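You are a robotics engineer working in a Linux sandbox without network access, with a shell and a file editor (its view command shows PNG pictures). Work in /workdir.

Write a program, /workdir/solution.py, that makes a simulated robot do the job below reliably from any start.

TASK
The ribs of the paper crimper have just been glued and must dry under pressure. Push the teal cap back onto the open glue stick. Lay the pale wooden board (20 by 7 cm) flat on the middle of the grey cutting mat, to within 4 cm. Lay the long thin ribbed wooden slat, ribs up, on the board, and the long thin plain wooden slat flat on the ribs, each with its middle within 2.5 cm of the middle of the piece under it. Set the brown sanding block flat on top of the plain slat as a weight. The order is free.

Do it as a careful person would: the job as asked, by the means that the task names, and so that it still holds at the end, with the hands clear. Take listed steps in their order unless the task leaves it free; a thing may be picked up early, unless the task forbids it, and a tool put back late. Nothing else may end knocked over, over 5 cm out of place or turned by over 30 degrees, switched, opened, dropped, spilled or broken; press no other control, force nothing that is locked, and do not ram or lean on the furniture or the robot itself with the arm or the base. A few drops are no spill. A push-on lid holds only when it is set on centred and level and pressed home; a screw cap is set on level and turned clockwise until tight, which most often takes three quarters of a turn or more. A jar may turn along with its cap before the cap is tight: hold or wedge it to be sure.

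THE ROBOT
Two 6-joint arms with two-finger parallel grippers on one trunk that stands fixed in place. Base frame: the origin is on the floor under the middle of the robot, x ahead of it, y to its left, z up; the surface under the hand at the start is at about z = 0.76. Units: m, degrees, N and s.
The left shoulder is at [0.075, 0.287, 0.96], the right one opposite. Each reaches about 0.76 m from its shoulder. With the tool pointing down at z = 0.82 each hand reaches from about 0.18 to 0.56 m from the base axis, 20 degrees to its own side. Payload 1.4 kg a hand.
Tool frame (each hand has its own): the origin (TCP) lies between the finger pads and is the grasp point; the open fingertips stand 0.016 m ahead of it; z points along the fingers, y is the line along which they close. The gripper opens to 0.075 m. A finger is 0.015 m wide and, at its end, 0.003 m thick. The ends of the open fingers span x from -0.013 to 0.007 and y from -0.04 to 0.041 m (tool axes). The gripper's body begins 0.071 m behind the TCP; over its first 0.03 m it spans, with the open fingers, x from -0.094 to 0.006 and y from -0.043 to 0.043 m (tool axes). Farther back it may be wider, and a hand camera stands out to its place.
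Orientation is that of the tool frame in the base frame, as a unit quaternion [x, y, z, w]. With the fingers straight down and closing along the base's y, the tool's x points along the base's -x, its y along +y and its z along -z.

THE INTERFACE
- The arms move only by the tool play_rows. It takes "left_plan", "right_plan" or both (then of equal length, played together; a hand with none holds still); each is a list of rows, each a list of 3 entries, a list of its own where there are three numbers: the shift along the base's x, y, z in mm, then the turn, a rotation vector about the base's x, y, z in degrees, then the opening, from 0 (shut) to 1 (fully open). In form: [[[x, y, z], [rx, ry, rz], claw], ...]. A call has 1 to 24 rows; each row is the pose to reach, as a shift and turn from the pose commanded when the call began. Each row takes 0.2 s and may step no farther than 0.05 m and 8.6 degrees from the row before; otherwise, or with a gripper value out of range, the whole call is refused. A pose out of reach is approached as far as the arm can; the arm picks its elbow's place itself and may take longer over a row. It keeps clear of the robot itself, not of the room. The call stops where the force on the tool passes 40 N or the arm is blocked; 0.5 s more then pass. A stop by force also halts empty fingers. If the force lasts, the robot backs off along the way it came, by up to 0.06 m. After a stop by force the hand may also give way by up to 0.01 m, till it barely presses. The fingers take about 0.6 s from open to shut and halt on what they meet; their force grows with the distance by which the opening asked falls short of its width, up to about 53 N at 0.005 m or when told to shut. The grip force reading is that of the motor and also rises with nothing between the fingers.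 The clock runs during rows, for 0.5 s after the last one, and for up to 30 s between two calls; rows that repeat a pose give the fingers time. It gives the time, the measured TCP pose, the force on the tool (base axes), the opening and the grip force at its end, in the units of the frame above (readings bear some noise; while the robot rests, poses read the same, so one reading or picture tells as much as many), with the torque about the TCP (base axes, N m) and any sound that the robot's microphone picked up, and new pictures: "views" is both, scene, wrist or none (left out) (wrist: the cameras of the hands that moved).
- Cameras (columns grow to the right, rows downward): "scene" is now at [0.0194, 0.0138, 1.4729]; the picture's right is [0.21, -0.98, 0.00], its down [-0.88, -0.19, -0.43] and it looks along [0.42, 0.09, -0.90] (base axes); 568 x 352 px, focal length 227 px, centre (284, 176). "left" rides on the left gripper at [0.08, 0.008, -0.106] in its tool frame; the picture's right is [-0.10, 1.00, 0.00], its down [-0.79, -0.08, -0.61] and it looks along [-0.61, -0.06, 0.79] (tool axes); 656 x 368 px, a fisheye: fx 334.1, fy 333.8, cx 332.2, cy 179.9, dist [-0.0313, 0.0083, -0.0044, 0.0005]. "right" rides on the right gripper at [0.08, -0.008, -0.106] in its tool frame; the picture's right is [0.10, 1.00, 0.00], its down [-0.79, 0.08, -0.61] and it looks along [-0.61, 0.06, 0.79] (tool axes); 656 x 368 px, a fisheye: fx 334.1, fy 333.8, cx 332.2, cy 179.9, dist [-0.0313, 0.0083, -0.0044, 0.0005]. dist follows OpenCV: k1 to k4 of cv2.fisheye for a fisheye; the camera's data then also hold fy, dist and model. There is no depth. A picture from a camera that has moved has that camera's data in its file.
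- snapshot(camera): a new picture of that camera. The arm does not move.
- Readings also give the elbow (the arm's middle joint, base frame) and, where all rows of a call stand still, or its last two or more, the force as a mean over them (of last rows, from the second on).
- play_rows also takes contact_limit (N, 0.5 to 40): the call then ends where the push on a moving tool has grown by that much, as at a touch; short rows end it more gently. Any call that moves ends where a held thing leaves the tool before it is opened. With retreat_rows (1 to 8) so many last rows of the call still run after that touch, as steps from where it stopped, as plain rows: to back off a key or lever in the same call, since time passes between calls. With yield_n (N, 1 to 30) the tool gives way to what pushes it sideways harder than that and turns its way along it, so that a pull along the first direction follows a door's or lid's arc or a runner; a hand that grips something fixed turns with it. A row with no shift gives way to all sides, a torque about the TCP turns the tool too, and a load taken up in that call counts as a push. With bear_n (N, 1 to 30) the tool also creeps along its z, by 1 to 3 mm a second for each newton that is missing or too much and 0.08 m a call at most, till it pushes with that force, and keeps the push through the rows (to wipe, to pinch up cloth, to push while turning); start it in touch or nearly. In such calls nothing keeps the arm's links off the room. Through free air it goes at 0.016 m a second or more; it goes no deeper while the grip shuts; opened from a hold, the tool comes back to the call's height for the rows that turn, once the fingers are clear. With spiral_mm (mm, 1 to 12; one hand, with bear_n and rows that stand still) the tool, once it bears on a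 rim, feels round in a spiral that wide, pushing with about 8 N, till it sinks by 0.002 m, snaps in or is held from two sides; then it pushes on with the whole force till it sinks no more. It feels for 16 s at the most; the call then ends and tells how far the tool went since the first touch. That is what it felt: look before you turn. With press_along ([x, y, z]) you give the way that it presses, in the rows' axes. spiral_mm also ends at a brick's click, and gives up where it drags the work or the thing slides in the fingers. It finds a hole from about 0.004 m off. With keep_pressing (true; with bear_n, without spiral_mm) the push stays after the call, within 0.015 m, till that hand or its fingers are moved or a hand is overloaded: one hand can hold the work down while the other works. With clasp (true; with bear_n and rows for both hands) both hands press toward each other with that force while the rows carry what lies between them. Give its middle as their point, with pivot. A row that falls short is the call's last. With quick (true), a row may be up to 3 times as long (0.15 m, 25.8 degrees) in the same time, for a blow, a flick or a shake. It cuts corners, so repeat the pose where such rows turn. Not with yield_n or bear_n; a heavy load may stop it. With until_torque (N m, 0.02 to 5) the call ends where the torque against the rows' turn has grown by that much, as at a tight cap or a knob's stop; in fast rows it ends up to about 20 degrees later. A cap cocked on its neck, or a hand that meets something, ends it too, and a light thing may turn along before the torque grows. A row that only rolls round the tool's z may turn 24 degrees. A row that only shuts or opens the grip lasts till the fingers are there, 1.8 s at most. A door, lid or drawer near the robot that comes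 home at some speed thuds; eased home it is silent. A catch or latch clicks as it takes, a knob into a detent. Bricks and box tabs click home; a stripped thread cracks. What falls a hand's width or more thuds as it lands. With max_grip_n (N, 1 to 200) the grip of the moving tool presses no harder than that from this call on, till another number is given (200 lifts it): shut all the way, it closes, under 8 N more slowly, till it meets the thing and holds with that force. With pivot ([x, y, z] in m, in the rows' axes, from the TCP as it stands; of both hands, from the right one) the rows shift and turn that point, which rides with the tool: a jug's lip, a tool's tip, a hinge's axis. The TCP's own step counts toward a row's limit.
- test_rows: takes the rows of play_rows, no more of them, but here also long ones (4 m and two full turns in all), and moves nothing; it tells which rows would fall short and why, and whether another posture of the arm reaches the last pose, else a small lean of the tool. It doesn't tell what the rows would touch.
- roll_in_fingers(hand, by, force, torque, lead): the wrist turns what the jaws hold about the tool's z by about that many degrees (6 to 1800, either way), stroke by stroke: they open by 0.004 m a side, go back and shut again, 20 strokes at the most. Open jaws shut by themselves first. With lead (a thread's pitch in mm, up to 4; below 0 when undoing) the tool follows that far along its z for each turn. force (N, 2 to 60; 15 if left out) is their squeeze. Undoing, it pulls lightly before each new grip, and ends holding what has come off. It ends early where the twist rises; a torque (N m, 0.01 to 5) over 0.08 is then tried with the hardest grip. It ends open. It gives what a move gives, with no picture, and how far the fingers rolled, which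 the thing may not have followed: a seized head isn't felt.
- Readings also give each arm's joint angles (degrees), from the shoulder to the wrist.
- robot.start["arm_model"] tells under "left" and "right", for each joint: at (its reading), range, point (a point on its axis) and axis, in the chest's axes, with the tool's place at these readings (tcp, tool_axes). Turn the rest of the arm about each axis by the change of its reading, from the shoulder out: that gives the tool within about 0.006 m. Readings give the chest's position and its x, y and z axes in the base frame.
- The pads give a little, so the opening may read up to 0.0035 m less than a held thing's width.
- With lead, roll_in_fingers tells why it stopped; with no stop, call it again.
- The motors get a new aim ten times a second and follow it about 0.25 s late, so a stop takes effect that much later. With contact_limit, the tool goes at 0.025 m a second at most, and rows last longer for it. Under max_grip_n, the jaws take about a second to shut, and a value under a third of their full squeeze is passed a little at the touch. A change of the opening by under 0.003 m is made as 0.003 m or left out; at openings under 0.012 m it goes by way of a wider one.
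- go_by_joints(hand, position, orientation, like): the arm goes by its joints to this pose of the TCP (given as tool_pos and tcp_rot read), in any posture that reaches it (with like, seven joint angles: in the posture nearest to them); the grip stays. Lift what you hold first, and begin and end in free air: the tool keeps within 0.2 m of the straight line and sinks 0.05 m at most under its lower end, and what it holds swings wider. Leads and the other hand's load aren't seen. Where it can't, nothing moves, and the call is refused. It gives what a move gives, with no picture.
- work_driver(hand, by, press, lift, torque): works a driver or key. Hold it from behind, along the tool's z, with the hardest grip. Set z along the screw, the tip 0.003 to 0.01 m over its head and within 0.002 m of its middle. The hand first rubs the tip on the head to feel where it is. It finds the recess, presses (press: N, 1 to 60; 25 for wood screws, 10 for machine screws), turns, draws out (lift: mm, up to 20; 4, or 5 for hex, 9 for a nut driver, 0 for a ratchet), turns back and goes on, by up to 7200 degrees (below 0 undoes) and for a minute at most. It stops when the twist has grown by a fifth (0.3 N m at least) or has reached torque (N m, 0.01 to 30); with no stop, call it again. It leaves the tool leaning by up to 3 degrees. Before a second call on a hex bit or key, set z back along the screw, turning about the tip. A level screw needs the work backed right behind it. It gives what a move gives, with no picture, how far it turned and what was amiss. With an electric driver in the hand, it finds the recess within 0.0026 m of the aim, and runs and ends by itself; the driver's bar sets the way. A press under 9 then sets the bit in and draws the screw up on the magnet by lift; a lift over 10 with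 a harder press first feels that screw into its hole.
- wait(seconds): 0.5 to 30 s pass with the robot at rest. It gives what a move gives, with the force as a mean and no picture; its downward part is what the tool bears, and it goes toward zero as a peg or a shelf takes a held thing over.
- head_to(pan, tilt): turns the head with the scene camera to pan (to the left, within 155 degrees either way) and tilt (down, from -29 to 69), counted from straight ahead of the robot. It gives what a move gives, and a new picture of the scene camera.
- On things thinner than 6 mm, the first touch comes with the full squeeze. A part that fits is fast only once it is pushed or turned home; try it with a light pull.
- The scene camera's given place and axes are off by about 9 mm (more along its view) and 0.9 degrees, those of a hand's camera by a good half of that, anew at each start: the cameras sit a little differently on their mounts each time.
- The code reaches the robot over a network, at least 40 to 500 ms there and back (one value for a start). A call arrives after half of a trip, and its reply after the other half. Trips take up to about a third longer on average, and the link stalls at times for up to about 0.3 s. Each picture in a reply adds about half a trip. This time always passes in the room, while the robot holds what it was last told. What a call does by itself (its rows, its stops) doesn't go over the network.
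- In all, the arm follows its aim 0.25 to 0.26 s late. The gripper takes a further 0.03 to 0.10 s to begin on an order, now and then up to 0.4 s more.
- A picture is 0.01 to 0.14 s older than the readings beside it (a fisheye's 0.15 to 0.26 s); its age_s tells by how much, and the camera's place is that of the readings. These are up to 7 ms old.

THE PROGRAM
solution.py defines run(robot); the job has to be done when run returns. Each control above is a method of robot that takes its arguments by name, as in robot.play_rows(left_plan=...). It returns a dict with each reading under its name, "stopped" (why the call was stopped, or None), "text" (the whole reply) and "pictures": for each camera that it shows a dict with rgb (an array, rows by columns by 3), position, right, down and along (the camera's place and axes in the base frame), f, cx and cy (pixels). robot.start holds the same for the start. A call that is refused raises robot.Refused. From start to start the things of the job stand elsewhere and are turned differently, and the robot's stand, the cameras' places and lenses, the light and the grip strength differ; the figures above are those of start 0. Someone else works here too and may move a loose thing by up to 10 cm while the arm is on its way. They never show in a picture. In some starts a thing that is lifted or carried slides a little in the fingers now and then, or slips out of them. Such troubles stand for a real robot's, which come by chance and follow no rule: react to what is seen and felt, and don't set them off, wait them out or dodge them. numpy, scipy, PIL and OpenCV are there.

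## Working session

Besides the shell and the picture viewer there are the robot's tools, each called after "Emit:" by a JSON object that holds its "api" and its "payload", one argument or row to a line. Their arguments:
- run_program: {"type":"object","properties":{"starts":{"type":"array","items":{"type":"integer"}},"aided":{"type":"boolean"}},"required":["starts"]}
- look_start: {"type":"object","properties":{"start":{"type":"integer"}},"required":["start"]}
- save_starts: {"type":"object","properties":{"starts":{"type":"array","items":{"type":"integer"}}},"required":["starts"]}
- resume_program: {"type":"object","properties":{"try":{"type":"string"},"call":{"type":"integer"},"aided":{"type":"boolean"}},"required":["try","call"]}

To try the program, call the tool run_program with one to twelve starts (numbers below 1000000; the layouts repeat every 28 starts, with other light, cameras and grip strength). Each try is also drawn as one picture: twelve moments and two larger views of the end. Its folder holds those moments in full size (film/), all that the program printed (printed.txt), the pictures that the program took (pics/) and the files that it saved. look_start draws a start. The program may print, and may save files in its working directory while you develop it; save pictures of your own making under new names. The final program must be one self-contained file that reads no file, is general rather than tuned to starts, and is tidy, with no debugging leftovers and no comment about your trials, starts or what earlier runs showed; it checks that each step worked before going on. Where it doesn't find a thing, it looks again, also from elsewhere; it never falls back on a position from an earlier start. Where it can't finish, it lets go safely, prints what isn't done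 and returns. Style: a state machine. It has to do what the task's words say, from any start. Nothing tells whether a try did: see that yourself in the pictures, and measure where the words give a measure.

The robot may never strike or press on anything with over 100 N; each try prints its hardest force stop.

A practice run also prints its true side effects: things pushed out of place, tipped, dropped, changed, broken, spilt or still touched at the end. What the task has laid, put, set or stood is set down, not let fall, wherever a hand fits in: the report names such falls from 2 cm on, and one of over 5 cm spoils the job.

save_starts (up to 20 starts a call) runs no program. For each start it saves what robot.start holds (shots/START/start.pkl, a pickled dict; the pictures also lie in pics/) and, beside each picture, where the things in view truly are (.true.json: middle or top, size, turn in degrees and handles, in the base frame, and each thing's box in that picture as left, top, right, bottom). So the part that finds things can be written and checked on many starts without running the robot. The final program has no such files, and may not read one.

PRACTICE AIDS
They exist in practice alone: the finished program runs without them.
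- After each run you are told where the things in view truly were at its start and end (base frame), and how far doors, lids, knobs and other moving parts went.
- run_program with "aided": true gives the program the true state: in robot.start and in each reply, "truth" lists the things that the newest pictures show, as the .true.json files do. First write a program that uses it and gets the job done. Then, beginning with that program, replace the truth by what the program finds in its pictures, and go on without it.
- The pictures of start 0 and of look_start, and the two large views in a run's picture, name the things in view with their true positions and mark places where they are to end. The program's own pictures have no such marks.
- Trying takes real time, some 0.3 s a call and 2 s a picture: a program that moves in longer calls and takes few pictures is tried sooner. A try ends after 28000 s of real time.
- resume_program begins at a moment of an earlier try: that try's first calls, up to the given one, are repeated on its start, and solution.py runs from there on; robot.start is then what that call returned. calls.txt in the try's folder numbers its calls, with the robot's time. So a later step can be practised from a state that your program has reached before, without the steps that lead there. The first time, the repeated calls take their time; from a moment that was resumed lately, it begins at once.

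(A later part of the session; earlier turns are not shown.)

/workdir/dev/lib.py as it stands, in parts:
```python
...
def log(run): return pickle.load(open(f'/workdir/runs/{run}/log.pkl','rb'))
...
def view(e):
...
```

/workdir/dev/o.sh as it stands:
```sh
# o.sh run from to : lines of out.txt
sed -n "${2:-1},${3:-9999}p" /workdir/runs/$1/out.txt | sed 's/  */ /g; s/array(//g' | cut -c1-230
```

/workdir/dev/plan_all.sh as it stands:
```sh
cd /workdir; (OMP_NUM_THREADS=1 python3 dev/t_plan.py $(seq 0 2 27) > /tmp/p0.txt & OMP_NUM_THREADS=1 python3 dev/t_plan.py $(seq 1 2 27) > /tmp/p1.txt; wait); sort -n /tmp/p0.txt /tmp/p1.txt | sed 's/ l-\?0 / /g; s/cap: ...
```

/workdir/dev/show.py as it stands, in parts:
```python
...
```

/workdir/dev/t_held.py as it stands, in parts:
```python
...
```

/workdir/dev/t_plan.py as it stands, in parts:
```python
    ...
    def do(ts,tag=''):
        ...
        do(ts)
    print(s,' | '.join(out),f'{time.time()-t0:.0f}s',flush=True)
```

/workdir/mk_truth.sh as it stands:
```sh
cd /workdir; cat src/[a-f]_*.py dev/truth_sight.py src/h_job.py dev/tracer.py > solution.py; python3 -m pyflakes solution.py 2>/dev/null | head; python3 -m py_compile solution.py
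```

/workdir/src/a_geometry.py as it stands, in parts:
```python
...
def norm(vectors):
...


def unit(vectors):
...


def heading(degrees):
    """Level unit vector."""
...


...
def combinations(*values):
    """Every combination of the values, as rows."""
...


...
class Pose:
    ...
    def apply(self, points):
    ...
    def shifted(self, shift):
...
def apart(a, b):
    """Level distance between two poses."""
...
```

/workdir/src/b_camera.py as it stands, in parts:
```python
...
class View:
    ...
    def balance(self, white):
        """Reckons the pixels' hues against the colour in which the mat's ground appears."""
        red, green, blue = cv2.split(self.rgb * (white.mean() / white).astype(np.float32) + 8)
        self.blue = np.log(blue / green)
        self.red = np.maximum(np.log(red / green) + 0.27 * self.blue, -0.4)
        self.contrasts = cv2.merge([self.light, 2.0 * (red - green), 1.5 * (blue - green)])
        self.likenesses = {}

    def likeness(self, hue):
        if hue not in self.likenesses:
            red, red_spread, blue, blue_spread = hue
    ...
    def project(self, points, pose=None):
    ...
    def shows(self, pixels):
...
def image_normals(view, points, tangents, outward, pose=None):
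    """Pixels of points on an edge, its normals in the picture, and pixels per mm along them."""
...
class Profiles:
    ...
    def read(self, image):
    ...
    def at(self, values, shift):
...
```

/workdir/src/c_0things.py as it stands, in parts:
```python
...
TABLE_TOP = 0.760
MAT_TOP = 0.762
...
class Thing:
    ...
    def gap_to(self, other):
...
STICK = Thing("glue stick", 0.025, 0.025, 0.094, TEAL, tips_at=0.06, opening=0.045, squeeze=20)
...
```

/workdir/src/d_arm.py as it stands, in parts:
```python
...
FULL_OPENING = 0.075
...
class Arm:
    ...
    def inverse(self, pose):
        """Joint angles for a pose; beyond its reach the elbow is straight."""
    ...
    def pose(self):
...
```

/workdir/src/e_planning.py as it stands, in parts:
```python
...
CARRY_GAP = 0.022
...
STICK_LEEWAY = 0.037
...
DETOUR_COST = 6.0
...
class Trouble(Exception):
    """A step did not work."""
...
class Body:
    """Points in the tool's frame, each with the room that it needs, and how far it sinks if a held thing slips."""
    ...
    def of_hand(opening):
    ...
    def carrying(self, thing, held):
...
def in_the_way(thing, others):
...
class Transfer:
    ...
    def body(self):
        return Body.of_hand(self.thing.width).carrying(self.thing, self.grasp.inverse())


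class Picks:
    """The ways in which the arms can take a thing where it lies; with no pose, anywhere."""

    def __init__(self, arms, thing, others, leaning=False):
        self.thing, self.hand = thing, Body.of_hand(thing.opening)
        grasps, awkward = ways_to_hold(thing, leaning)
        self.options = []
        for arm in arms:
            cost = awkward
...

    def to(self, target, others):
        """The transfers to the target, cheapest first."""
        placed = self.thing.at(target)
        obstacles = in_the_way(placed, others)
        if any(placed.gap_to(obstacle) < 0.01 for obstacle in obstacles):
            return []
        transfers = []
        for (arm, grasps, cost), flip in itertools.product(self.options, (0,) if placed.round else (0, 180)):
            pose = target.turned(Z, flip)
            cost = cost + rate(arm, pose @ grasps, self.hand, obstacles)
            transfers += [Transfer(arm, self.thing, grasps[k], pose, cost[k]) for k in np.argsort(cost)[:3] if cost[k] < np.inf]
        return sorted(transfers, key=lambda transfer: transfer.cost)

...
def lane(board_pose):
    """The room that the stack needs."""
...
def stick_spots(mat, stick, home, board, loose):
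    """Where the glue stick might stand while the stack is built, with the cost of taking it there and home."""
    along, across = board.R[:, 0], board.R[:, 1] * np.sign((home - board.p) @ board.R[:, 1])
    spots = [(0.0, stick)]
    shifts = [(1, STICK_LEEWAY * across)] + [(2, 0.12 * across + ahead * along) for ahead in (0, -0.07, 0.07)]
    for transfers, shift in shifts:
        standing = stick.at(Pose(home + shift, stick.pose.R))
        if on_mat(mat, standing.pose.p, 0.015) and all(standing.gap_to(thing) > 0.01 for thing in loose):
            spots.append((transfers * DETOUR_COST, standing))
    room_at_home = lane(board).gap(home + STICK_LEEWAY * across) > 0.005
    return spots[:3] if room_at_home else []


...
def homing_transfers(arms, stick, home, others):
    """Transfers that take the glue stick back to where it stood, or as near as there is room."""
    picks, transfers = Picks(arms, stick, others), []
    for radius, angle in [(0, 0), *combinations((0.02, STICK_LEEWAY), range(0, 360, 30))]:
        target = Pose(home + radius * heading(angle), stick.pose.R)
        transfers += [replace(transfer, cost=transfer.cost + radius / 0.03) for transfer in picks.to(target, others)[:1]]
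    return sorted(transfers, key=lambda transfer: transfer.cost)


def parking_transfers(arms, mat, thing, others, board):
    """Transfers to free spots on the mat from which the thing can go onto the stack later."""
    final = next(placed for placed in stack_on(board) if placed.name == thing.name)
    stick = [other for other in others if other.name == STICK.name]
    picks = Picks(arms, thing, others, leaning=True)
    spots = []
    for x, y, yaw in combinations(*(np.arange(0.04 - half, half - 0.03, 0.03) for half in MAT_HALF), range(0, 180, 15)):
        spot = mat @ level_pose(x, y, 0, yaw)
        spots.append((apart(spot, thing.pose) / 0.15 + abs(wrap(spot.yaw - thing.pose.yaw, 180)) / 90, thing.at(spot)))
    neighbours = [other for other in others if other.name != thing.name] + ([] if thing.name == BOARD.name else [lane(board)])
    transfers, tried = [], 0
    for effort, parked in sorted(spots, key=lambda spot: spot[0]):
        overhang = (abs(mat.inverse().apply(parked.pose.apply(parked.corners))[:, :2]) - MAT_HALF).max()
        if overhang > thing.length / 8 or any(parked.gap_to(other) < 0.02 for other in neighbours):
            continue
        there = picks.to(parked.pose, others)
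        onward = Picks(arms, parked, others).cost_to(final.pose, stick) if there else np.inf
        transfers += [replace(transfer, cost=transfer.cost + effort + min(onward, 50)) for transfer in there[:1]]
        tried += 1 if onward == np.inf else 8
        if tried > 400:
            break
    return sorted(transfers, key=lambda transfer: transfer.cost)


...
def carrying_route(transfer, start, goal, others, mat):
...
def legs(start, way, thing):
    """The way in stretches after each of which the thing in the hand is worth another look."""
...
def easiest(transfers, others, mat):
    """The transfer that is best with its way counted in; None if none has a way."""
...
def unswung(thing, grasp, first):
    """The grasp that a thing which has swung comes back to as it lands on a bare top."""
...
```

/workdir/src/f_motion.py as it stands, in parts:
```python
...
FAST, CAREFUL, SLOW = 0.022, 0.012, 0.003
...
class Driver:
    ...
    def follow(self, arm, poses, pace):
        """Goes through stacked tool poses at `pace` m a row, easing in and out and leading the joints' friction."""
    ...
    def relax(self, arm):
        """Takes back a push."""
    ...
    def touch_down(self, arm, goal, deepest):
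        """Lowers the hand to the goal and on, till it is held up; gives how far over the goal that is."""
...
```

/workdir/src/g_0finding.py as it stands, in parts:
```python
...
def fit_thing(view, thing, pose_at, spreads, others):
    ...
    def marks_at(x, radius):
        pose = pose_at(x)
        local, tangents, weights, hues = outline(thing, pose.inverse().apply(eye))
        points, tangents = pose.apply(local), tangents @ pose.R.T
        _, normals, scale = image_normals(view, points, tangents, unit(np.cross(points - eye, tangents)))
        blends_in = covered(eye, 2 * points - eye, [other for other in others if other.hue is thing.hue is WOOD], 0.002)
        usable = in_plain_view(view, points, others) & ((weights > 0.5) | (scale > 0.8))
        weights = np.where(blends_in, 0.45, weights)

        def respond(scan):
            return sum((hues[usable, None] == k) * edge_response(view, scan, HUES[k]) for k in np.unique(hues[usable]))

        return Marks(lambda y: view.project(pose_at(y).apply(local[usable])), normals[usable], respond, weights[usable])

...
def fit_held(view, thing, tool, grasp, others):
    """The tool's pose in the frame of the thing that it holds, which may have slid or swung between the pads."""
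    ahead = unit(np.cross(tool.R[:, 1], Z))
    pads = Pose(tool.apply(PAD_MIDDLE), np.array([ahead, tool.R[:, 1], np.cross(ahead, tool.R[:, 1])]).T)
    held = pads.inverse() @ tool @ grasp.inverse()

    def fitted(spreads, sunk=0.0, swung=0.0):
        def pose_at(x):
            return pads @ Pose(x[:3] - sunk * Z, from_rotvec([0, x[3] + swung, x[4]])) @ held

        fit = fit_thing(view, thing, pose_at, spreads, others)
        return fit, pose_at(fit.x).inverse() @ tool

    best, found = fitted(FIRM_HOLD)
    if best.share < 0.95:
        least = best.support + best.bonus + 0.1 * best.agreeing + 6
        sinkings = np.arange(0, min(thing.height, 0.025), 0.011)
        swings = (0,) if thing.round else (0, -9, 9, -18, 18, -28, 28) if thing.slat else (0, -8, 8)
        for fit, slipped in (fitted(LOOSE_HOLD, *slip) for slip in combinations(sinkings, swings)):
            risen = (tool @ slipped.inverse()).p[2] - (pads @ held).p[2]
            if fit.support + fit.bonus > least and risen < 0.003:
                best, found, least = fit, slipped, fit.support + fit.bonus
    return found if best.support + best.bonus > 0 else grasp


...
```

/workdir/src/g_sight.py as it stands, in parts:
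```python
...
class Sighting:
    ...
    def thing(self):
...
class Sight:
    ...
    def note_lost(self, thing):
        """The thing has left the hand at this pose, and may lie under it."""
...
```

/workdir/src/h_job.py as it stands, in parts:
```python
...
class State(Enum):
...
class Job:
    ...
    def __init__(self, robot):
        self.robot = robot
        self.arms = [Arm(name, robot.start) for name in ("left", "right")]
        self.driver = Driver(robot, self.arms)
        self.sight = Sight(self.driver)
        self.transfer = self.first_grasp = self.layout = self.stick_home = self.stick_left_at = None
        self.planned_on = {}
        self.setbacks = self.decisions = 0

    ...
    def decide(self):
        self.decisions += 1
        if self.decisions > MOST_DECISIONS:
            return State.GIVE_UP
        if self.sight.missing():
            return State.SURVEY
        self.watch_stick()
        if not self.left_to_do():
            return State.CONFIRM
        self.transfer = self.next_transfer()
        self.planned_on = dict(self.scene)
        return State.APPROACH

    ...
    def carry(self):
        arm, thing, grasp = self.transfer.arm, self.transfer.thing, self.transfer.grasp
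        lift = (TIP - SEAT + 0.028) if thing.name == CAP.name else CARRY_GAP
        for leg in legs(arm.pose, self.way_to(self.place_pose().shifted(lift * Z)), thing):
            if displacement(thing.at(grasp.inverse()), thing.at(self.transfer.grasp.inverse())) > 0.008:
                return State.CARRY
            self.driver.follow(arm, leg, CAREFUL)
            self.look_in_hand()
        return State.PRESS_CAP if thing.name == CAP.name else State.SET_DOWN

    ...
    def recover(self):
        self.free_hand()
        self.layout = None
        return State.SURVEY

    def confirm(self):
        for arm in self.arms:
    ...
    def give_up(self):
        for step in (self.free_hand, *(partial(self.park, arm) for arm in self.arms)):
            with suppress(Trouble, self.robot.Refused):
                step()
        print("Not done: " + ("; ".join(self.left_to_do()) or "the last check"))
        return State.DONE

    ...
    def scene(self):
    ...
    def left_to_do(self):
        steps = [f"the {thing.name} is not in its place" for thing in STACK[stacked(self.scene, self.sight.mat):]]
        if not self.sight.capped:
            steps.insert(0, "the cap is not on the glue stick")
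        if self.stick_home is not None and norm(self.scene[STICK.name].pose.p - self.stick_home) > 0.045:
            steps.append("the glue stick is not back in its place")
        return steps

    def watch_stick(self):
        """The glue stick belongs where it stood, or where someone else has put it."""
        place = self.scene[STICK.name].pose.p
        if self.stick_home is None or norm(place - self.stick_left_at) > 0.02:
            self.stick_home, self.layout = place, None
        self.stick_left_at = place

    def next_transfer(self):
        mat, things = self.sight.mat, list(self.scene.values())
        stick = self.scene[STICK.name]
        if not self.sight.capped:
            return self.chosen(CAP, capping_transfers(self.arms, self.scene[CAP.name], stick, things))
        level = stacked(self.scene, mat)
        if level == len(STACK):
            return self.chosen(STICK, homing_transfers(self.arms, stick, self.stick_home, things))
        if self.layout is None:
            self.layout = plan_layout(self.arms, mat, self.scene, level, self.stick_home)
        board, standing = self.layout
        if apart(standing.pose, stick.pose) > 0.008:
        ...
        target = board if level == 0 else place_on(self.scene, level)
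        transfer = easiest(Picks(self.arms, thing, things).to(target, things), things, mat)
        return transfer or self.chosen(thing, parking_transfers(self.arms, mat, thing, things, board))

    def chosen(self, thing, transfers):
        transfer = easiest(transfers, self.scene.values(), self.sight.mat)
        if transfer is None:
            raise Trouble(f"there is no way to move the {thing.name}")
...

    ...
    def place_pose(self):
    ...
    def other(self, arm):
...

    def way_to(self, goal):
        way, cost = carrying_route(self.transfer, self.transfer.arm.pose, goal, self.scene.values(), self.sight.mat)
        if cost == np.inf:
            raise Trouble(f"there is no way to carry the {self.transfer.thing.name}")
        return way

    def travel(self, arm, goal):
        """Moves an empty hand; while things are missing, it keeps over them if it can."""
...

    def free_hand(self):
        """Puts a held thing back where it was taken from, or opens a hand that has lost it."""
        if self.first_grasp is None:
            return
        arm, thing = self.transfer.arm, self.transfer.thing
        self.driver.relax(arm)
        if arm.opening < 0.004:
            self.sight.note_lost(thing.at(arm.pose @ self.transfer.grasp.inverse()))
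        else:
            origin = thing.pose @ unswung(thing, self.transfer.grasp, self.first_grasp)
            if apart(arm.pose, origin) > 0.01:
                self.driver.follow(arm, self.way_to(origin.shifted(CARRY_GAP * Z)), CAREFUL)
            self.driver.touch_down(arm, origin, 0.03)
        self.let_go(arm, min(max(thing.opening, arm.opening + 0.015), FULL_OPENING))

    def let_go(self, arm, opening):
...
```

View /workdir/runs/022_start64/film.png

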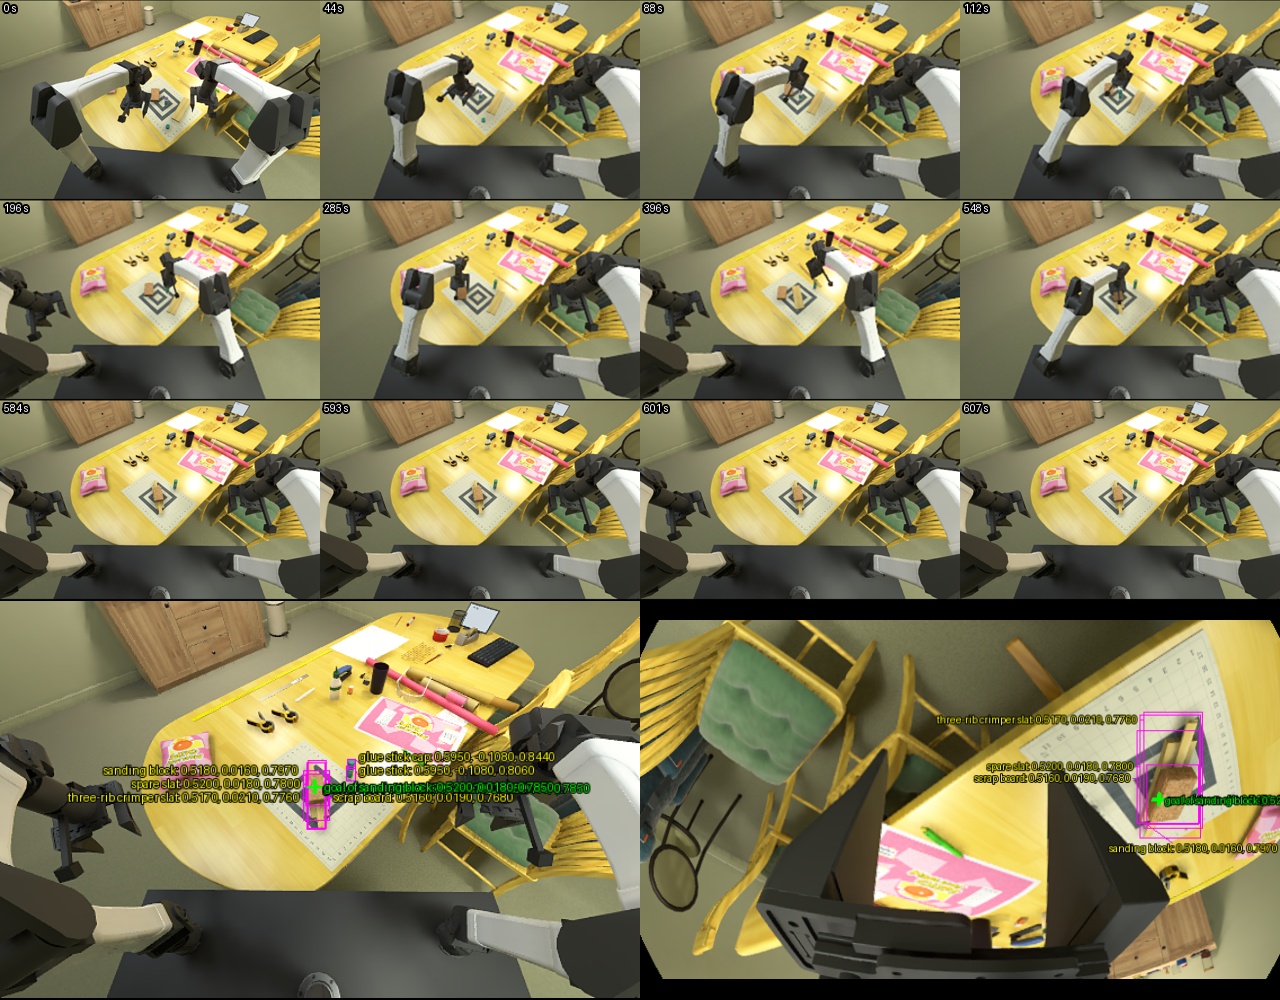

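```bash
cd /workdir; sh dev/o.sh 022_start62 1 18;  sh dev/o.sh 022_start62 33 37; sh dev/o.sh 022_start62 77 100; python3 dev/show.py 2 1 - 022_start62:4,5,6,7
```

```text
 look 0 s surve ribbed[-20. 4. 0. -0. 0.] 
 look 1 r searc 315/328 j11.4 ribbed[-20. 4. 0. -0. 0.] 
 look 2 l searc 453/459 j11.4 ribbed[-20. 4. 0. -0. 0.] 
== cap right tilt 20 lean 0 off -2 cost 1.5 [ 0.303 -0.134 0.762] -45 -> [ 0.322 -0.083 0.832] -90 24s t=44 call 11
 look 3 r appro 361/361 j6.9 *cap[0.6 0.2 0. 0. 0. ] ribbed[-20. 4. 0. -0. 0.] 
 look 4 r appro 330/332 j1.8 *cap[0.6 0.2 0. 0. 0. ] ribbed[-20. 4. 0. -0. 0.] 
 look 5 r grasp 319/319 j1.1 *cap[ 0.9 0.1 -0.6 0. 0. ] ribbed[-20. 4. 0. -0. 0.] op24.8 ['glue stick']
!! grasp Trouble('the glue stick has been moved') call 32
 touch [ 0.8 -0.7 -0.6] aim depth -7.2 F [-1.4 -0.3 5.8]
 look 6 s surve *cap[-0.4 -0.8 0. 0. 0. ] ribbed[-20. 4. 0. -0. 0.] ['glue stick']
 look 7 s surve *cap[-0.4 -0.8 0. 0. 0. ] ribbed[-20. 4. 0. -0. 0.] ['glue stick']
 look 8 s surve *cap[-0.4 -0.8 0. 0. 0. ] ribbed[-20. 4. 0. -0. 0.] ['glue stick']
 look 9 s surve *cap[-0.4 -0.8 0. 0. 0. ] ribbed[-20. 4. 0. -0. 0.] ['glue stick']
 look 10 s surve *cap[-0.4 -0.8 0. 0. 0. ] ribbed[-20. 4. 0. -0. 0.] ['glue stick']
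 look 11 l searc 389/392 j1.7 *cap[0.2 0.3 0. 0. 0. ] ribbed[-20. 4. 0. -0. 0.] 
== cap right tilt 20 lean 0 off -2 cost 1.4 [ 0.303 -0.133 0.762] -45 -> [ 0.323 -0.083 0.832] -90 37s t=152 call 48
 look 12 r appro 358/359 j0.8 *cap[0.4 0.5 0. 0. 0. ] ribbed[-20. 4. 0. -0. 0.] 
 look 13 r appro 328/329 j1.5 *cap[0.4 0.4 0. 0. 0. ] ribbed[-20. 4. 0. -0. 0.] 
== board right tilt 8 lean 0 off 46 cost 1.6 [ 0.465 -0.244 0.762] -107 -> [ 0.477 -0.104 0.762] -50 133s t=275 call 106
 look 22 r appro 281/282 j1.2 *board[-0.1 0.1 0. -0.1 0. ] ~ribbed21 
 disturbed [('ribbed slat', 21)]
== board right tilt 8 lean 0 off 46 cost 1.6 [ 0.465 -0.245 0.762] -107 -> [ 0.477 -0.104 0.762] -50 149s t=308 call 109
 look 23 r appro 280/282 j0.3 *board[ 0. 0.1 0. -0.1 0. ] 
== sanding block right tilt 25 lean 0 off -5 cost 0.4 [ 0.569 -0.052 0.762] 40 -> [ 0.478 -0.106 0.782] -50 1s t=568 call 225
 look 53 r appro 222/222 j1.2 *sandin[-0.7 0.3 0. 0.3 0. ] 
 look 54 r appro 153/199 j1.9 ~sandin92 *sandin[-0.2 1.3 0. 0.2 0. ] 
 disturbed [('sanding block', 93)]
== sanding block right tilt 30 lean 0 off -6 cost 0.9 [ 0.634 -0.118 0.762] 40 -> [ 0.477 -0.105 0.782] -50 3s t=587 call 233
 look 55 r appro 252/252 j1.6 *sandin[-0.2 0.4 0. 0.1 0. ] 
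 look 56 r appro 179/180 j1.1 *sandin[-1.9 -0.1 0. 0. 0. ] 
 look 57 r grasp 139/139 j1.1 *sandin[ 0.9 0.5 -0.7 0.4 1. ] op61.2 
 HEARD/STOP carry None stopped in row 10 (right hand): the held thing left the tool; the commanded pose is now the measured one 622.7 [[-0.1, 0.6, -0.2]), [-8.6, -4.3, 0.2])] [0.0749, 0.0346]
!! carry Trouble('the right arm was stopped: stopped in row 10 (right hand): the held thing left the tool; the commanded pose is now the measured one') call 250
 look 58 s surve ~sandin7 *sandin[-2.2 1.3 0. 0.5 0. ] 
== sanding block right tilt 25 lean 0 off -5 cost 0.4 [ 0.588 -0.071 0.762] 17 -> [ 0.477 -0.105 0.782] -50 1s t=638 call 256
 look 59 r appro 227/229 j0.6 *sandin[-0.8 0.6 0. 0.1 0. ] 
 look 60 r appro 145/153 j1.9 *sandin[-1.5 0.3 0. -0.3 0. ] 
 look 61 r grasp 125/125 j0.9 *sandin[-0. 0.5 -1.2 -0.2 1. ] op61.2 
 look 62 r carry 143/143 j1.2 *sandin[-1.7 0.6 1.1 -0.1 0. ] op61.2 
 look 63 r carry 231/231 j0.6 *sandin[-1.9 -0.6 0.7 -0.1 1. ] op61.2 
 look 64 r set_d 228/229 j0.2 *sandin[-2. 0.5 0.9 0.2 2. ] op61.2 
 touch [0.5 1.5 1.3] aim depth -13.8 F [4. 3.8 5. ]
 look 65 r relea 283/285 j0.8 *sandin[-2.1 0.1 0. -0.3 0. ] 
 look 66 r relea 293/307 j1.6 *sandin[-1. 0.3 0. -0.3 0. ] 
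 placed (target-true) [-0.9 -1.8 0. -0.7 0. ]
 look 67 s confi *sandin[-1. 0.3 0. -0.3 0. ] 
end t=723 call 298
```

View /tmp/m.png

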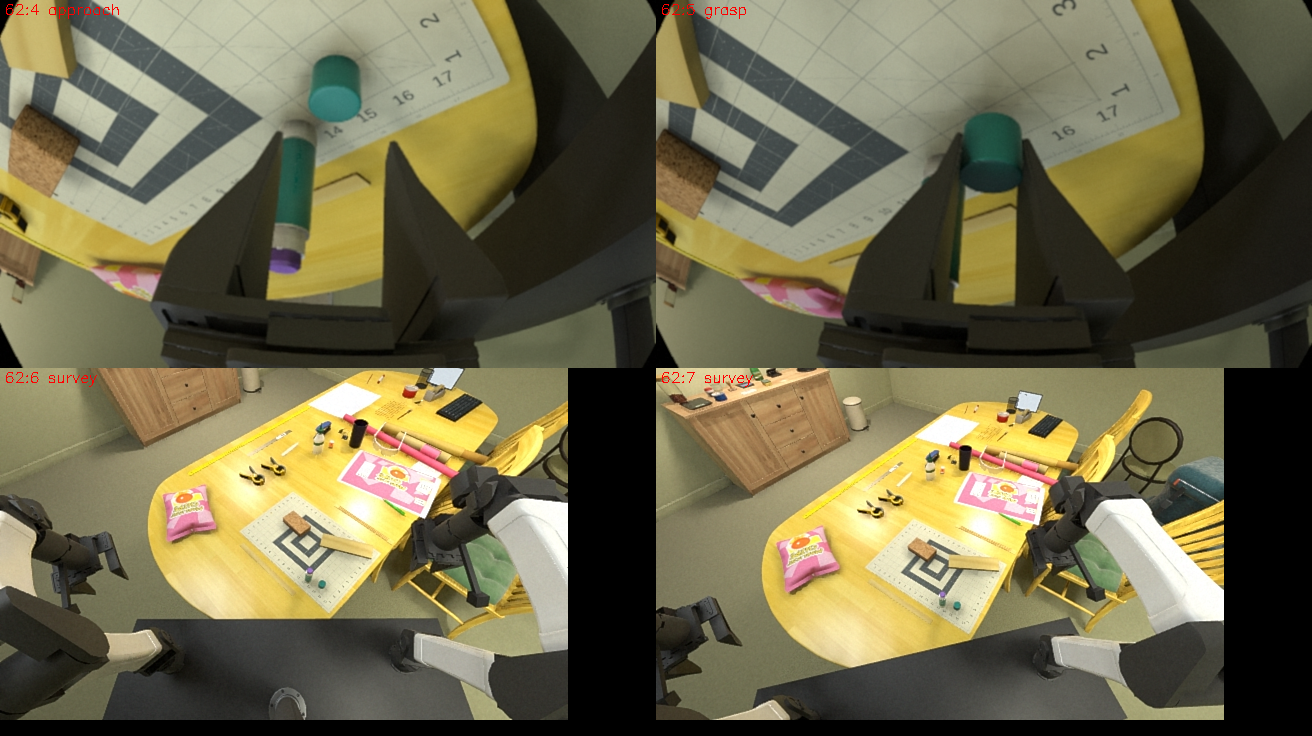

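```bash
cd /workdir; mkdir -p old/src_ctx6; cp src/* old/src_ctx6/; python3 - <<'E'
import re
def sub(f,a,b):
    s=open('src/'+f).read(); assert s.count(a)==1,(f,a,s.count(a)); open('src/'+f,'w').write(s.replace(a,b))
sub('b_camera.py','''        """Reckons the pixels' hues against the colour in which the mat's ground appears."""
        red, green, blue = cv2.split(self.rgb * (white.mean() / white).astype(np.float32) + 8)
        self.blue = np.log(blue / green)
        self.red = np.maximum(np.log(red / green) + 0.27 * self.blue, -0.4)
''','''        """Reckons the pixels' hues against the colour in which the mat's ground appears.

        Overexposed pixels are warmer than they read.
        """
        red, green, blue = cv2.split(self.rgb * (white.mean() / white).astype(np.float32) + 8)
        self.blue = np.log(blue / green)
        self.red = np.maximum(np.log(red / green) + 0.27 * self.blue, np.where(self.rgb[..., 0] > 252, 0, -0.4), dtype=np.float32)
        self.blue = np.where(self.rgb[..., 1] > 252, np.minimum(self.blue, np.maximum(1.6 * self.blue, -0.3)), self.blue)
''')
sub('g_0finding.py','''        _, normals, scale = image_normals(view, points, tangents, unit(np.cross(points - eye, tangents)))
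''','''        outward = unit(np.cross(points - eye, tangents))
        _, normals, scale = image_normals(view, points, tangents, outward)
''')
sub('g_0finding.py','''        weights = np.where(blends_in, 0.45, weights)
''','''        if thing.round:
            usable &= view.shows(view.project(points - 0.004 * outward))
        weights = np.where(blends_in, 0.45, weights)
''')
sub('g_0finding.py','''            risen = (tool @ slipped.inverse()).p[2] - (pads @ held).p[2]
            if fit.support + fit.bonus > least and risen < 0.003:
''','''            hanging = tool @ slipped.inverse()
            possible = hanging.p[2] < (pads @ held).p[2] + 0.003 and hanging.apply(thing.corners)[:, 2].min() > TABLE_TOP - 0.008
            if possible and fit.share > 0.6 and fit.support + fit.bonus > least:
''')
E
cat dev/t_update.py; ls runs | wc -l; ls runs | head -80 | tr '\n' ' '
```

```text
# t_update.py runs... : replays update on every log entry, reports things that are wrong afterwards
exec(open('/workdir/dev/lib.py').read())
for run in sys.argv[1:]:
    L=log(run); out=[]
    for k,e in enumerate(L):
        if 'cutting mat' not in e['T'] or f'look {k} {e["cam"][0]} uncal' in open(f'/workdir/runs/{run}/out.txt').read(): continue
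        S,v,held=restore(e); before=dict(S.scene); d0=set(S.doubted); S.update(v,held)
        for n,t in S.scene.items():
            if held and n==held.name or not any(NAMES[q].name==n and q in e['T'] for q in NAMES): continue
            er=err_of(t,e); bad=(abs(er[:4])>[10,6,3.5,3]).any()
            was=n in before and (abs(err_of(before[n],e)[:4])>[10,6,3.5,3]).any()
            if n in S.doubted:
                if n not in d0: out.append(f'{k}{e["cam"][0]} {n[:6]} doubted'+('(right)' if was else '(WRONGLY)'))
            elif bad and not was: out.append(f'{k}{e["cam"][0]} {n[:6]} SPOILT {er.round()}')
            elif was and not bad and n not in d0: out.append(f'{k}{e["cam"][0]} {n[:6]} fixed')
    print(run,len(L),'; '.join(out),flush=True)
81
003_start1 004_start21 004_start7 004_start9 005_start1 006_start1 007_start1 008_start9 009_start3 010_start3 011_start2 012_start0 012_start14 012_start21 012_start25 012_start3 012_start8 013_start10 013_start11 013_start12 013_start13 013_start15 013_start16 013_start19 013_start20 013_start21 013_start4 013_start5 013_start6 014_start5 015_start3 016_start3 017_start0 017_start3 018_start29 018_start30 018_start32 018_start33 018_start34 018_start35 018_start36 018_start37 018_start38 018_start39 018_start40 018_start41 019_start41 020_start34 020_start38 020_start39 020_start41 020_start42 020_start43 020_start44 020_start45 020_start46 020_start47 020_start48 020_start49 021_start41 021_start50 021_start51 021_start52 021_start53 021_start54 021_start55 021_start61 021_start65 021_start69 022_start55 022_start56 022_start57 022_start58 022_start59 022_start60 022_start62 022_start63 022_start64 022_start66 022_start67 
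```

```bash
cd /workdir; python3 dev/t_held.py 022_start63 022_start62; python3 dev/t_update.py 022_start63 022_start62
```

```text
start63 22 ribbed [-4.1 -0.2  0.7] 1 -> [-4.2 -0.6  1.1] 1 true 1.0 32/39+92 35/42+88 31/38+86 32/41+90 30/38+85 8/43+39 5/30+12 2/58+14
start63 23 ribbed [-3.9  0.4 -3.4] 0 -> [-3.2  0.6 -2.9] 1 true 3.0 32/39+89 34/38+88 32/38+87 31/38+90 32/38+85 9/42+19 7/36+44 3/56+15
start63 24 ribbed [-4.   0.3 -2.5] 0 -> [-3.5  0.3 -2.2] 0 true 2.0 35/40+95 35/41+94 35/40+96 39/42+95 34/40+91 6/39+42 5/30+18 3/53+14
start63 25 ribbed [-4.3  0.  -2.2] 0 -> [-3.7  0.  -2. ] 0 true 2.0 35/41+96 38/41+94 34/39+95 37/41+96 31/41+89 12/44+23 5/40+15 4/27+5
start62 45 plain  [ 0.4  0.1 -1.1] 7 -> [ 0.4  0.  -0.9] 7 true 4.0 24/25+0
start62 46 plain  [ 0.2 -0.4  0.1] 13 -> [ 0.2 -0.4  0.2] 13 true 9.0 20/25+0 22/26+0 20/24+0 25/29+0 7/21+0 24/34+0 6/17+0 6/38+0
start62 47 plain  [ 0.4 -0.2 -0.7] 8 -> [ 0.3 -0.2 -0.6] 8 true 4.0 23/25+0 23/25+0 20/23+0 28/33+0 3/22+0 28/33+0 3/17+0 7/39+0
start62 48 plain  [ 0.8 -0.7 -0.7] 4 -> [ 0.8 -0.6 -0.7] 4 true 1.0 19/19+6
start62 49 plain  [ 0.8  0.2 -1.2] 0 -> [ 0.8  0.2 -1.3] 0 true 4.0 8/8+17
start62 50 plain  [ 0.6 -0.1 -1.4] 0 -> [ 0.6 -0.1 -1.4] 0 true 4.0 7/7+18
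start62 62 sandin [0.7 0.9 4.8] 1 -> [ 0.6  0.8 -1.1] 1 true 0.0 49/67+0 56/68+0 56/68+0 51/66+0 56/68+0 56/68+0 56/68+0 50/66+0 33/68+0 56/68+0
52 [[0.7, 0.5, 0.6, 0.5], [2.4, 0.8, 1.6, 3.0], [4.2, 0.9, 2.9, 4.1]] 26s
022_start63 42 
022_start62 68 22r ribbed fixed; 54r sandin fixed
```

```bash
cd /workdir; export OMP_NUM_THREADS=1; (python3 dev/t_held.py $(ls runs | grep '^02[012]') > /tmp/held2.txt 2>&1; python3 dev/t_update.py $(ls runs | grep '^022') > /tmp/upd2.txt 2>&1) > /dev/null 2>&1 &
sleep 3; cat src/d_arm.py
```

```text
# ---------------------------------------------------------------- arms and hands

UPPER_ARM, FOREARM, WRIST, HAND, CRANK, SHOULDER = 0.264, np.array([0.245, 0.0, 0.06]), 0.074, 0.1663, 0.044, 0.02
MOVING_JOINTS = [0, 1, 3, 4, 5, 6]
JOINT_LAG = np.array([0.2, 0.62, 0.5, 0.55, 0.35, 0.4])
JOINT_STIFFNESS = np.array([80, 80, 80, 12, 10, 10])
STRAIGHT_ELBOW, FOLDED_ELBOW = 19, 146
HAND_WEIGHT_AT = np.array([-0.04, 0, -0.1])
FULL_OPENING = 0.075
# Outline of a finger as its hand's camera sees it: x, distance outside the pad, z.
FINGER_OUTLINE = np.array([[8.3, 23.5, -57.5], [7.6, 6.1, -14.2], [7.1, 1.7, 12.9],
                           [5.0, 0, 15.7], [-6.4, 0, 16.1], [-36.1, 0, -23.0]]) / 1000
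FINGER_ROOT = np.array([[9, 0, -70], [9, 30, -70], [-72, 0, -70], [-72, 30, -70]]) / 1000
FINGERTIP = np.array([0.0, 0.0, 0.014])


def on_finger(points, side, opening):
    return (points + [0, opening / 2, 0]) * [1, side, 1]


class Arm:
    """An arm's kinematics, with the errors of its readings learnt from pictures of the mat.

    The learnt state: joint offsets (6), give under weight (6), shift of the base (3), turn of
    the camera about the fingertips (3), and a small pose error (6) that only holds nearby.
    """

    SPREAD = np.r_[1.5, 2.5, 2.5, 3.5, 2, 3, 1e-3, 1, 1.5, 2, 2, 1e-3, [0.015] * 3, [0.25] * 3, [6e-4] * 3, [0.1] * 3]
    USUAL = np.r_[np.zeros(6), 0, 1.4, 1.5, 3.0, 5.0, 0, np.zeros(12)]
    NEARBY = slice(18, 24)

    def __init__(self, name, start):
        model = start["arm_model"][name]
        self.name, self.side = name, 1 if name == "left" else -1
        self.base = np.array(start["chest position"]) + [*model["point"][0][:2], model["point"][1][2]]
        self.limits = np.array(model["range"])[MOVING_JOINTS]
        self.limits[2, 1] = FOLDED_ELBOW
        self.state, self.covariance = self.USUAL.copy(), np.diag(self.SPREAD ** 2)
        self.joints = None
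        self.read(start)
        self.aim, self.claw = self.joints, 1.0
        self.mount = self.forward(self.joints).inverse() @ View(start["pictures"][name]).pose
        self.mount_information = np.diag(1 / np.array([0.004] * 3 + [0.35] * 3) ** 2)
        self.mount_information[:3, :3] -= 0.88 / 0.004 ** 2 * np.outer(self.mount.R[:, 2], self.mount.R[:, 2])
        self.finger_fits = 0
        self.calibrated = False

    def read(self, reply):
        rotation = Rotation.from_quat(reply[f"{self.name}_tcp_rot"]).as_matrix()
        joints = self.inverse(Pose(np.array(reply[f"{self.name}_tool_pos"]), rotation))
        told = np.array(reply[f"{self.name}_joint angles"])[MOVING_JOINTS]
        if abs(joints - told).max() > 1:
            joints = told
        if self.joints is not None:
            self._forget(np.exp(-np.linalg.norm(joints - self.joints) / 25))
        self.joints = joints
        self.opening = reply[f"{self.name}_opening"]
        self.force = np.array(reply[f"{self.name}_wrist_force"])

    def _forget(self, kept):
        factor = np.ones(len(self.state))
        factor[self.NEARBY] = kept
        self.state = self.state * factor
        self.covariance = self.covariance * np.outer(factor, factor) + np.diag((1 - factor ** 2) * self.SPREAD ** 2)

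    def chain(self, joints):
        """The tool's pose, and a point on each joint's axis with that axis."""
        side = self.side
        links = [(np.zeros(3), -side * Z, 0), (SHOULDER * X, Y, 0), (UPPER_ARM * Z, Y, 90),
                 (FOREARM, Y, 0), (WRIST * X, side * Z, 90), (np.zeros(3), -side * X, 0)]
        p, R, points, axes = self.base, np.eye(3), [], []
        for k, (link, axis, zero) in enumerate(links):
            p, R = p + R @ link, R @ turn(axis, joints[..., k] - zero)
            points.append(p + np.zeros(R.shape[:-1]))
            axes.append(R @ axis)
        return Pose(p + R @ [HAND, 0, -CRANK], R @ turn(Y, 90)), np.stack(points, -2), np.stack(axes, -2)

    def forward(self, joints):
        return self.chain(joints)[0]

    def inverse(self, pose):
        """Joint angles for a pose; beyond its reach the elbow is straight."""
        wrist = pose.p - pose.R @ [CRANK, 0, HAND] - self.base
        facing = bearing(wrist)
        R = turn(Z, -facing) @ pose.R
        pitch = 90 - np.degrees(np.arctan2(R[..., 0, 2], -R[..., 2, 2]))
        yaw = np.degrees(np.arcsin(np.clip(R[..., 1, 2], -1, 1)))
        R = turn(Z, -yaw) @ turn(Y, -pitch) @ R
        roll = np.degrees(np.arctan2(R[..., 1, 0], -R[..., 2, 0]))
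        out = norm(wrist[..., :2]) - SHOULDER - WRIST * np.cos(np.radians(pitch))
        up = wrist[..., 2] + WRIST * np.sin(np.radians(pitch))
        forearm = norm(FOREARM)
        bend = np.arccos(np.clip((out ** 2 + up ** 2 - UPPER_ARM ** 2 - forearm ** 2) / (2 * UPPER_ARM * forearm), -1, 1))
        shoulder = np.degrees(np.arctan2(out, up) - np.arctan2(forearm * np.sin(bend), UPPER_ARM + forearm * np.cos(bend)))
        elbow = np.degrees(bend + np.arctan2(FOREARM[2], FOREARM[0]))
        return np.stack([-self.side * facing, shoulder, elbow, pitch + 90 - shoulder - elbow,
                         90 + self.side * yaw, -self.side * roll], -1)

    def _joint_errors(self, joints, state):
        tool, points, axes = self.chain(joints)
        lever = (tool.p + tool.R @ HAND_WEIGHT_AT)[..., None, :] - points
        return state[:6] + state[6:12] * np.cross(lever, axes)[..., 2]

    def true_pose(self, joints, state=None):
        state = self.state if state is None else state
        tool = self.forward(joints + self._joint_errors(joints, state))
        return tool.shifted(state[12:15]).nudged(state[self.NEARBY])

    @property
    def pose(self):
        return self.true_pose(self.joints)

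    def joints_for(self, pose):
        """Joint readings that put the tool truly at this pose, and the degrees left to their limits."""
        true = self.inverse(pose.nudged(-self.state[self.NEARBY]).shifted(-self.state[12:15]))
        joints = true - self._joint_errors(true - self.state[:6], self.state)
        spare = np.minimum(joints - self.limits[:, 0], self.limits[:, 1] - joints).min(-1)
        return joints, np.minimum(spare, (np.minimum(true, joints)[..., 2] - STRAIGHT_ELBOW) / 2)

    def platform(self):
        """The robot's platform where this arm's own guard, which goes by the readings, takes it to be."""
        near = Pose(np.array([0.24, 0.05 * self.side, 0.85]), tool_axes(-45 * self.side, 10))
        return PLATFORM.at(PLATFORM.pose.shifted(self.true_pose(self.inverse(near)).p - near.p))

    def camera_in_tool(self, state=None):
        twist = from_rotvec((self.state if state is None else state)[15:18])
        return Pose(FINGERTIP - twist @ FINGERTIP, twist) @ self.mount

    def camera_pose(self, state=None):
        return self.true_pose(self.joints, state) @ self.camera_in_tool(state)

    def fit_fingers(self, view):
        """Finds where the camera sits on the hand from the outline of the empty fingers."""
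        points, tangents, outward = [], [], []
        for side in (1, -1):
            corners = on_finger(FINGER_OUTLINE, side, self.opening)
            for a, b, count in zip(corners, corners[1:], (10, 12, 3, 6, 14)):
                points += [a + (b - a) * (k + 0.5) / count for k in range(count)]
                tangents += [unit(b - a)] * count
                outward += [side * unit(np.cross(a - self.mount.p, b - a))] * count
        points, tangents, outward = np.array(points), np.array(tangents), np.array(outward)

        def respond(scan):
            light = scan.read(view.light)
            return scan.rise(light) / 40 * (scan.at(light, -4) < 85)

        def marks_at(x, radius):
            normals = image_normals(view, points, tangents, outward, self.mount.nudged(x))[1]
            return Marks(lambda y: view.project(points, self.mount.nudged(y)), normals, respond, np.ones(len(points)))

        starts = [np.r_[depth * self.mount.R[:, 2], 0, 0, 0] for depth in ((0,) if self.finger_fits else (-0.02, -0.005, 0.01, 0.025))]
        fits = [fit_edges(view, marks_at, np.linalg.inv(self.mount_information), POSE_STEPS, start, noise=1.0) for start in starts]
        fit = max(fits, key=lambda fit: fit.support)
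        if fit.share > 0.5:
            self.mount = self.mount.nudged(fit.x)
            self.mount_information = self.mount_information + fit.information
            self.finger_fits += 1
        return fit

    def hide_hand(self, view):
        camera = self.camera_in_tool()
        for side in (1, -1):
            for part in (FINGER_OUTLINE[1:], np.r_[FINGER_OUTLINE[[0, 1, 5]], FINGER_ROOT]):
                view.hide(view.project(on_finger(part, side, self.opening), camera), 2)
        body = [(x, y, z) for x in (-0.094, 0.006) for y in (-0.06, 0.06) for z in (-0.06, -0.1)]
        view.hide(view.project(body, camera), 2)

    def learn(self, view, mat, things):
        """Sets the view's pose from the readings and the mat, and improves the arm's model by it."""
        view.pose = expected = self.camera_pose()
        slope = jacobian(lambda state: self.camera_pose(state).minus(expected), self.state, self.SPREAD * 1e-2)[1]
        for doubt in (0.0, 0.1) if self.calibrated else (0.0,):
            believed = self.covariance + doubt * np.diag(self.SPREAD ** 2)
            covariance = slope @ believed @ slope.T + np.diag(np.array([2e-4] * 3 + [0.04] * 3) ** 2)
            fit = register(view, mat, 2 * covariance, things, search=not self.calibrated)
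            if fit.agreeing >= (25 if self.calibrated and not doubt else 80) and fit.share > 0.75:
                precision = np.linalg.inv(covariance)
                gain = believed @ slope.T @ precision
                self.state = self.state + gain @ fit.x
                self.covariance = believed - gain @ (covariance - np.linalg.inv(precision + fit.information / 2)) @ gain.T
                view.pose = expected.nudged(fit.x)
                self.calibrated = True
                break
        return fit
```

```bash
cd /workdir; python3 - <<'E'
def sub(f,a,b):
    s=open('src/'+f).read(); assert s.count(a)==1,(f,a,s.count(a)); open('src/'+f,'w').write(s.replace(a,b))
sub('e_planning.py','''    def to(self, target, others):
        """The transfers to the target, cheapest first."""
        placed = self.thing.at(target)
        obstacles = in_the_way(placed, others)
        if any(placed.gap_to(obstacle) < 0.01 for obstacle in obstacles):
''','''    def to(self, target, others, least_gap=0.01):
        """The transfers to the target, cheapest first."""
        placed = self.thing.at(target)
        obstacles = in_the_way(placed, others)
        if any(placed.gap_to(obstacle) < least_gap for obstacle in obstacles):
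''')
sub('e_planning.py','''    spots = [(0.0, stick)]
''','''    cramped = (max(0.016 - lane(board).gap(home + STICK_LEEWAY * across), 0) / 0.003) ** 2
    spots = [(cramped, stick)]
''')
sub('e_planning.py','''            spots.append((transfers * DETOUR_COST, standing))
    room_at_home = lane(board).gap(home + STICK_LEEWAY * across) > 0.005
    return spots[:3] if room_at_home else []
''','''            spots.append((cramped + transfers * DETOUR_COST, standing))
    return spots[:3]
''')
sub('e_planning.py','''    picks, transfers = Picks(arms, stick, others), []
    for radius, angle in [(0, 0), *combinations((0.02, STICK_LEEWAY), range(0, 360, 30))]:
        target = Pose(home + radius * heading(angle), stick.pose.R)
        transfers += [replace(transfer, cost=transfer.cost + radius / 0.03) for transfer in picks.to(target, others)[:1]]
    return sorted(transfers, key=lambda transfer: transfer.cost)
''','''    picks, transfers = Picks(arms, stick, others), []
    for radius, angle in [(0, 0), *combinations((0.02, 0.03, STICK_LEEWAY, 0.042), range(0, 360, 15))]:
        standing = stick.at(Pose(home + radius * heading(angle), stick.pose.R))
        gap = min(standing.gap_to(other) for other in in_the_way(standing, others))
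        cost = (radius / 0.02) ** 2 + max(0.015 - gap, 0) / 0.003
        transfers += [transfer.dearer(cost) for transfer in picks.to(standing.pose, others, 0.004)[:1]]
    return cheapest_first(transfers)
''')
sub('e_planning.py','''        return Body.of_hand(self.thing.width).carrying(self.thing, self.grasp.inverse())

''','''        return Body.of_hand(self.thing.width).carrying(self.thing, self.grasp.inverse())

    def dearer(self, more):
        return replace(self, cost=self.cost + more)


def cheapest_first(transfers):
    return sorted(transfers, key=lambda transfer: transfer.cost)

''')
sub('e_planning.py','''[replace(transfer, cost=transfer.cost + effort + min(onward, 50)) for transfer in there[:1]]''','''[transfer.dearer(effort + min(onward, 50)) for transfer in there[:1]]''')
s=open('src/e_planning.py').read()
head,tail=s.split('class Picks:')
tail=tail.replace('return sorted(transfers, key=lambda transfer: transfer.cost)','return cheapest_first(transfers)')
open('src/e_planning.py','w').write(head+'class Picks:'+tail)

sub('h_job.py','''        self.planned_on = {}
''','''        self.planned_on, self.failed = {}, []
''')
sub('h_job.py','''        self.free_hand()
        self.layout = None
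        return State.SURVEY
''','''        self.free_hand()
        self.failed += [(self.transfer.arm, self.transfer.thing.name)] if self.transfer else []
        self.transfer = self.layout = None
        return State.SURVEY
''')
sub('h_job.py','''        for step in (self.free_hand, *(partial(self.park, arm) for arm in self.arms)):
''','''        for step in (self.free_hand, partial(self.free_hand, go_back=False), *(partial(self.park, arm) for arm in self.arms)):
''')
sub('h_job.py','''self.stick_home) > 0.045:''','''self.stick_home) > 0.047:''')
sub('h_job.py','''        if self.stick_home is None or norm(place - self.stick_left_at) > 0.02:
''','''        if self.stick_home is None or (self.stick_left_at is not None and norm(place - self.stick_left_at) > 0.02):
''')
sub('h_job.py','''        transfer = easiest(Picks(self.arms, thing, things).to(target, things), things, mat)
''','''        transfer = self.best(Picks(self.arms, thing, things).to(target, things))
''')
sub('h_job.py','''    def chosen(self, thing, transfers):
        transfer = easiest(transfers, self.scene.values(), self.sight.mat)
''','''    def best(self, transfers):
        """An arm that has failed with a thing more than once is second choice for it."""
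        transfers = [transfer.dearer(3 * max(self.failed.count((transfer.arm, transfer.thing.name)) - 1, 0)) for transfer in transfers]
        return easiest(cheapest_first(transfers), self.scene.values(), self.sight.mat)

    def chosen(self, thing, transfers):
        transfer = self.best(transfers)
''')
sub('h_job.py','''    def free_hand(self):
        """Puts a held thing back where it was taken from, or opens a hand that has lost it."""
        if self.first_grasp is None:
            return
        arm, thing = self.transfer.arm, self.transfer.thing
        self.driver.relax(arm)
        if arm.opening < 0.004:
            self.sight.note_lost(thing.at(arm.pose @ self.transfer.grasp.inverse()))
        else:
            origin = thing.pose @ unswung(thing, self.transfer.grasp, self.first_grasp)
            if apart(arm.pose, origin) > 0.01:
                self.driver.follow(arm, self.way_to(origin.shifted(CARRY_GAP * Z)), CAREFUL)
            self.driver.touch_down(arm, origin, 0.03)
        self.let_go(arm, min(max(thing.opening, arm.opening + 0.015), FULL_OPENING))
''','''    def free_hand(self, go_back=True):
        """Puts a held thing back where it was taken from, or else down under the hand, and opens the hand."""
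        if self.first_grasp is None:
            return
        arm, thing = self.transfer.arm, self.transfer.thing
        self.driver.relax(arm)
        grasp = unswung(thing, self.transfer.grasp, self.first_grasp)
        held = thing.at(arm.pose @ grasp.inverse())
        if arm.opening < 0.004:
            self.sight.note_lost(held)
        elif not (go_back and self.put_back(arm, thing.pose @ grasp)):
            under = [other.top for other in self.scene.values() if other.name != held.name and other.gap_to(held) < 0]
            self.driver.touch_down(arm, arm.pose.shifted((max([MAT_TOP] + under) - held.bottom) * Z), 0.03)
            self.sight.note_lost(held)
        if thing.name == STICK.name:
            self.stick_left_at = None
        self.let_go(arm, min(max(thing.opening, arm.opening + 0.015), FULL_OPENING))

    def put_back(self, arm, origin):
        """Whether there was a way back."""
        if apart(arm.pose, origin) > 0.01:
            way, cost = carrying_route(self.transfer, arm.pose, origin.shifted(CARRY_GAP * Z), self.scene.values(), self.sight.mat)
            if cost == np.inf:
                return False
            self.driver.follow(arm, way, CAREFUL)
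        self.driver.touch_down(arm, origin, 0.03)
        return True
''')
sub('h_job.py','''        for leg in legs(arm.pose, self.way_to(self.place_pose().shifted(lift * Z)), thing):
''','''        way, cost = carrying_route(self.transfer, arm.pose, self.place_pose().shifted(lift * Z), self.scene.values(), self.sight.mat)
        if cost == np.inf:
            raise Trouble(f"there is no way to carry the {thing.name}")
        for leg in legs(arm.pose, way, thing):
''')
sub('h_job.py','''    def way_to(self, goal):
        way, cost = carrying_route(self.transfer, self.transfer.arm.pose, goal, self.scene.values(), self.sight.mat)
        if cost == np.inf:
            raise Trouble(f"there is no way to carry the {self.transfer.thing.name}")
        return way

''','')
sub('h_job.py','''        self.decisions += 1
''','''        self.transfer = None
        self.decisions += 1
''')
s=open('dev/t_plan.py').read()
s=s.replace('''    print(s,' | '.join(out)''','''    if norm(scene['glue stick'].pose.p-home)>.047:
        do(homing_transfers(arms,scene['glue stick'],home,list(scene.values())),'*home ')
        out.append('r%.0f gap%.0f'%(norm(scene['glue stick'].pose.p-home)*1e3,scene['glue stick'].gap_to(scene['sanding block'])*1e3))
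    print(s,' | '.join(out)''')
open('dev/t_plan.py','w').write(s)
E
grep -n "def cheapest_first" -A2 src/e_planning.py; ls shots | wc -l; cat /tmp/held2.txt
```

```text
105:def cheapest_first(transfers):
106-    return sorted(transfers, key=lambda transfer: transfer.cost)
107-
28
```

```bash
cd /workdir; OMP_NUM_THREADS=1 python3 dev/t_plan.py 8; cat /tmp/held2.txt | tail -3
```

```text
8 cap:r t20 l0 o-2 c0.3 | [yaw 30 off 26 61s] | *glue st:r t35 l0 o-2 c1.2 h22 | *park sanding:l t25 l0 o-5 c1.3 h22 | board:r t20 l0 o-4 c0.2 h22 | ribbed :r t35 l0 o-36 c1.5 h34 | plain s:l t14 l0 o-18 c0.1 h39 | sanding:l t20 l0 o-4 c0.2 h42 | *home glue st:r t35 l0 o-2 c5.6 h22 | r30 gap12 82s
```

```bash
cd /workdir; cat mk_dev.sh mk_final.sh; sh mk_dev.sh; python3 -c "import solution" && rm -f out.txt
```

```text
cd /workdir; cat src/*.py dev/tracer.py > solution.py; python3 -m py_compile solution.py
cd /workdir; cat src/*.py > solution.py; python3 -m py_compile solution.py
```

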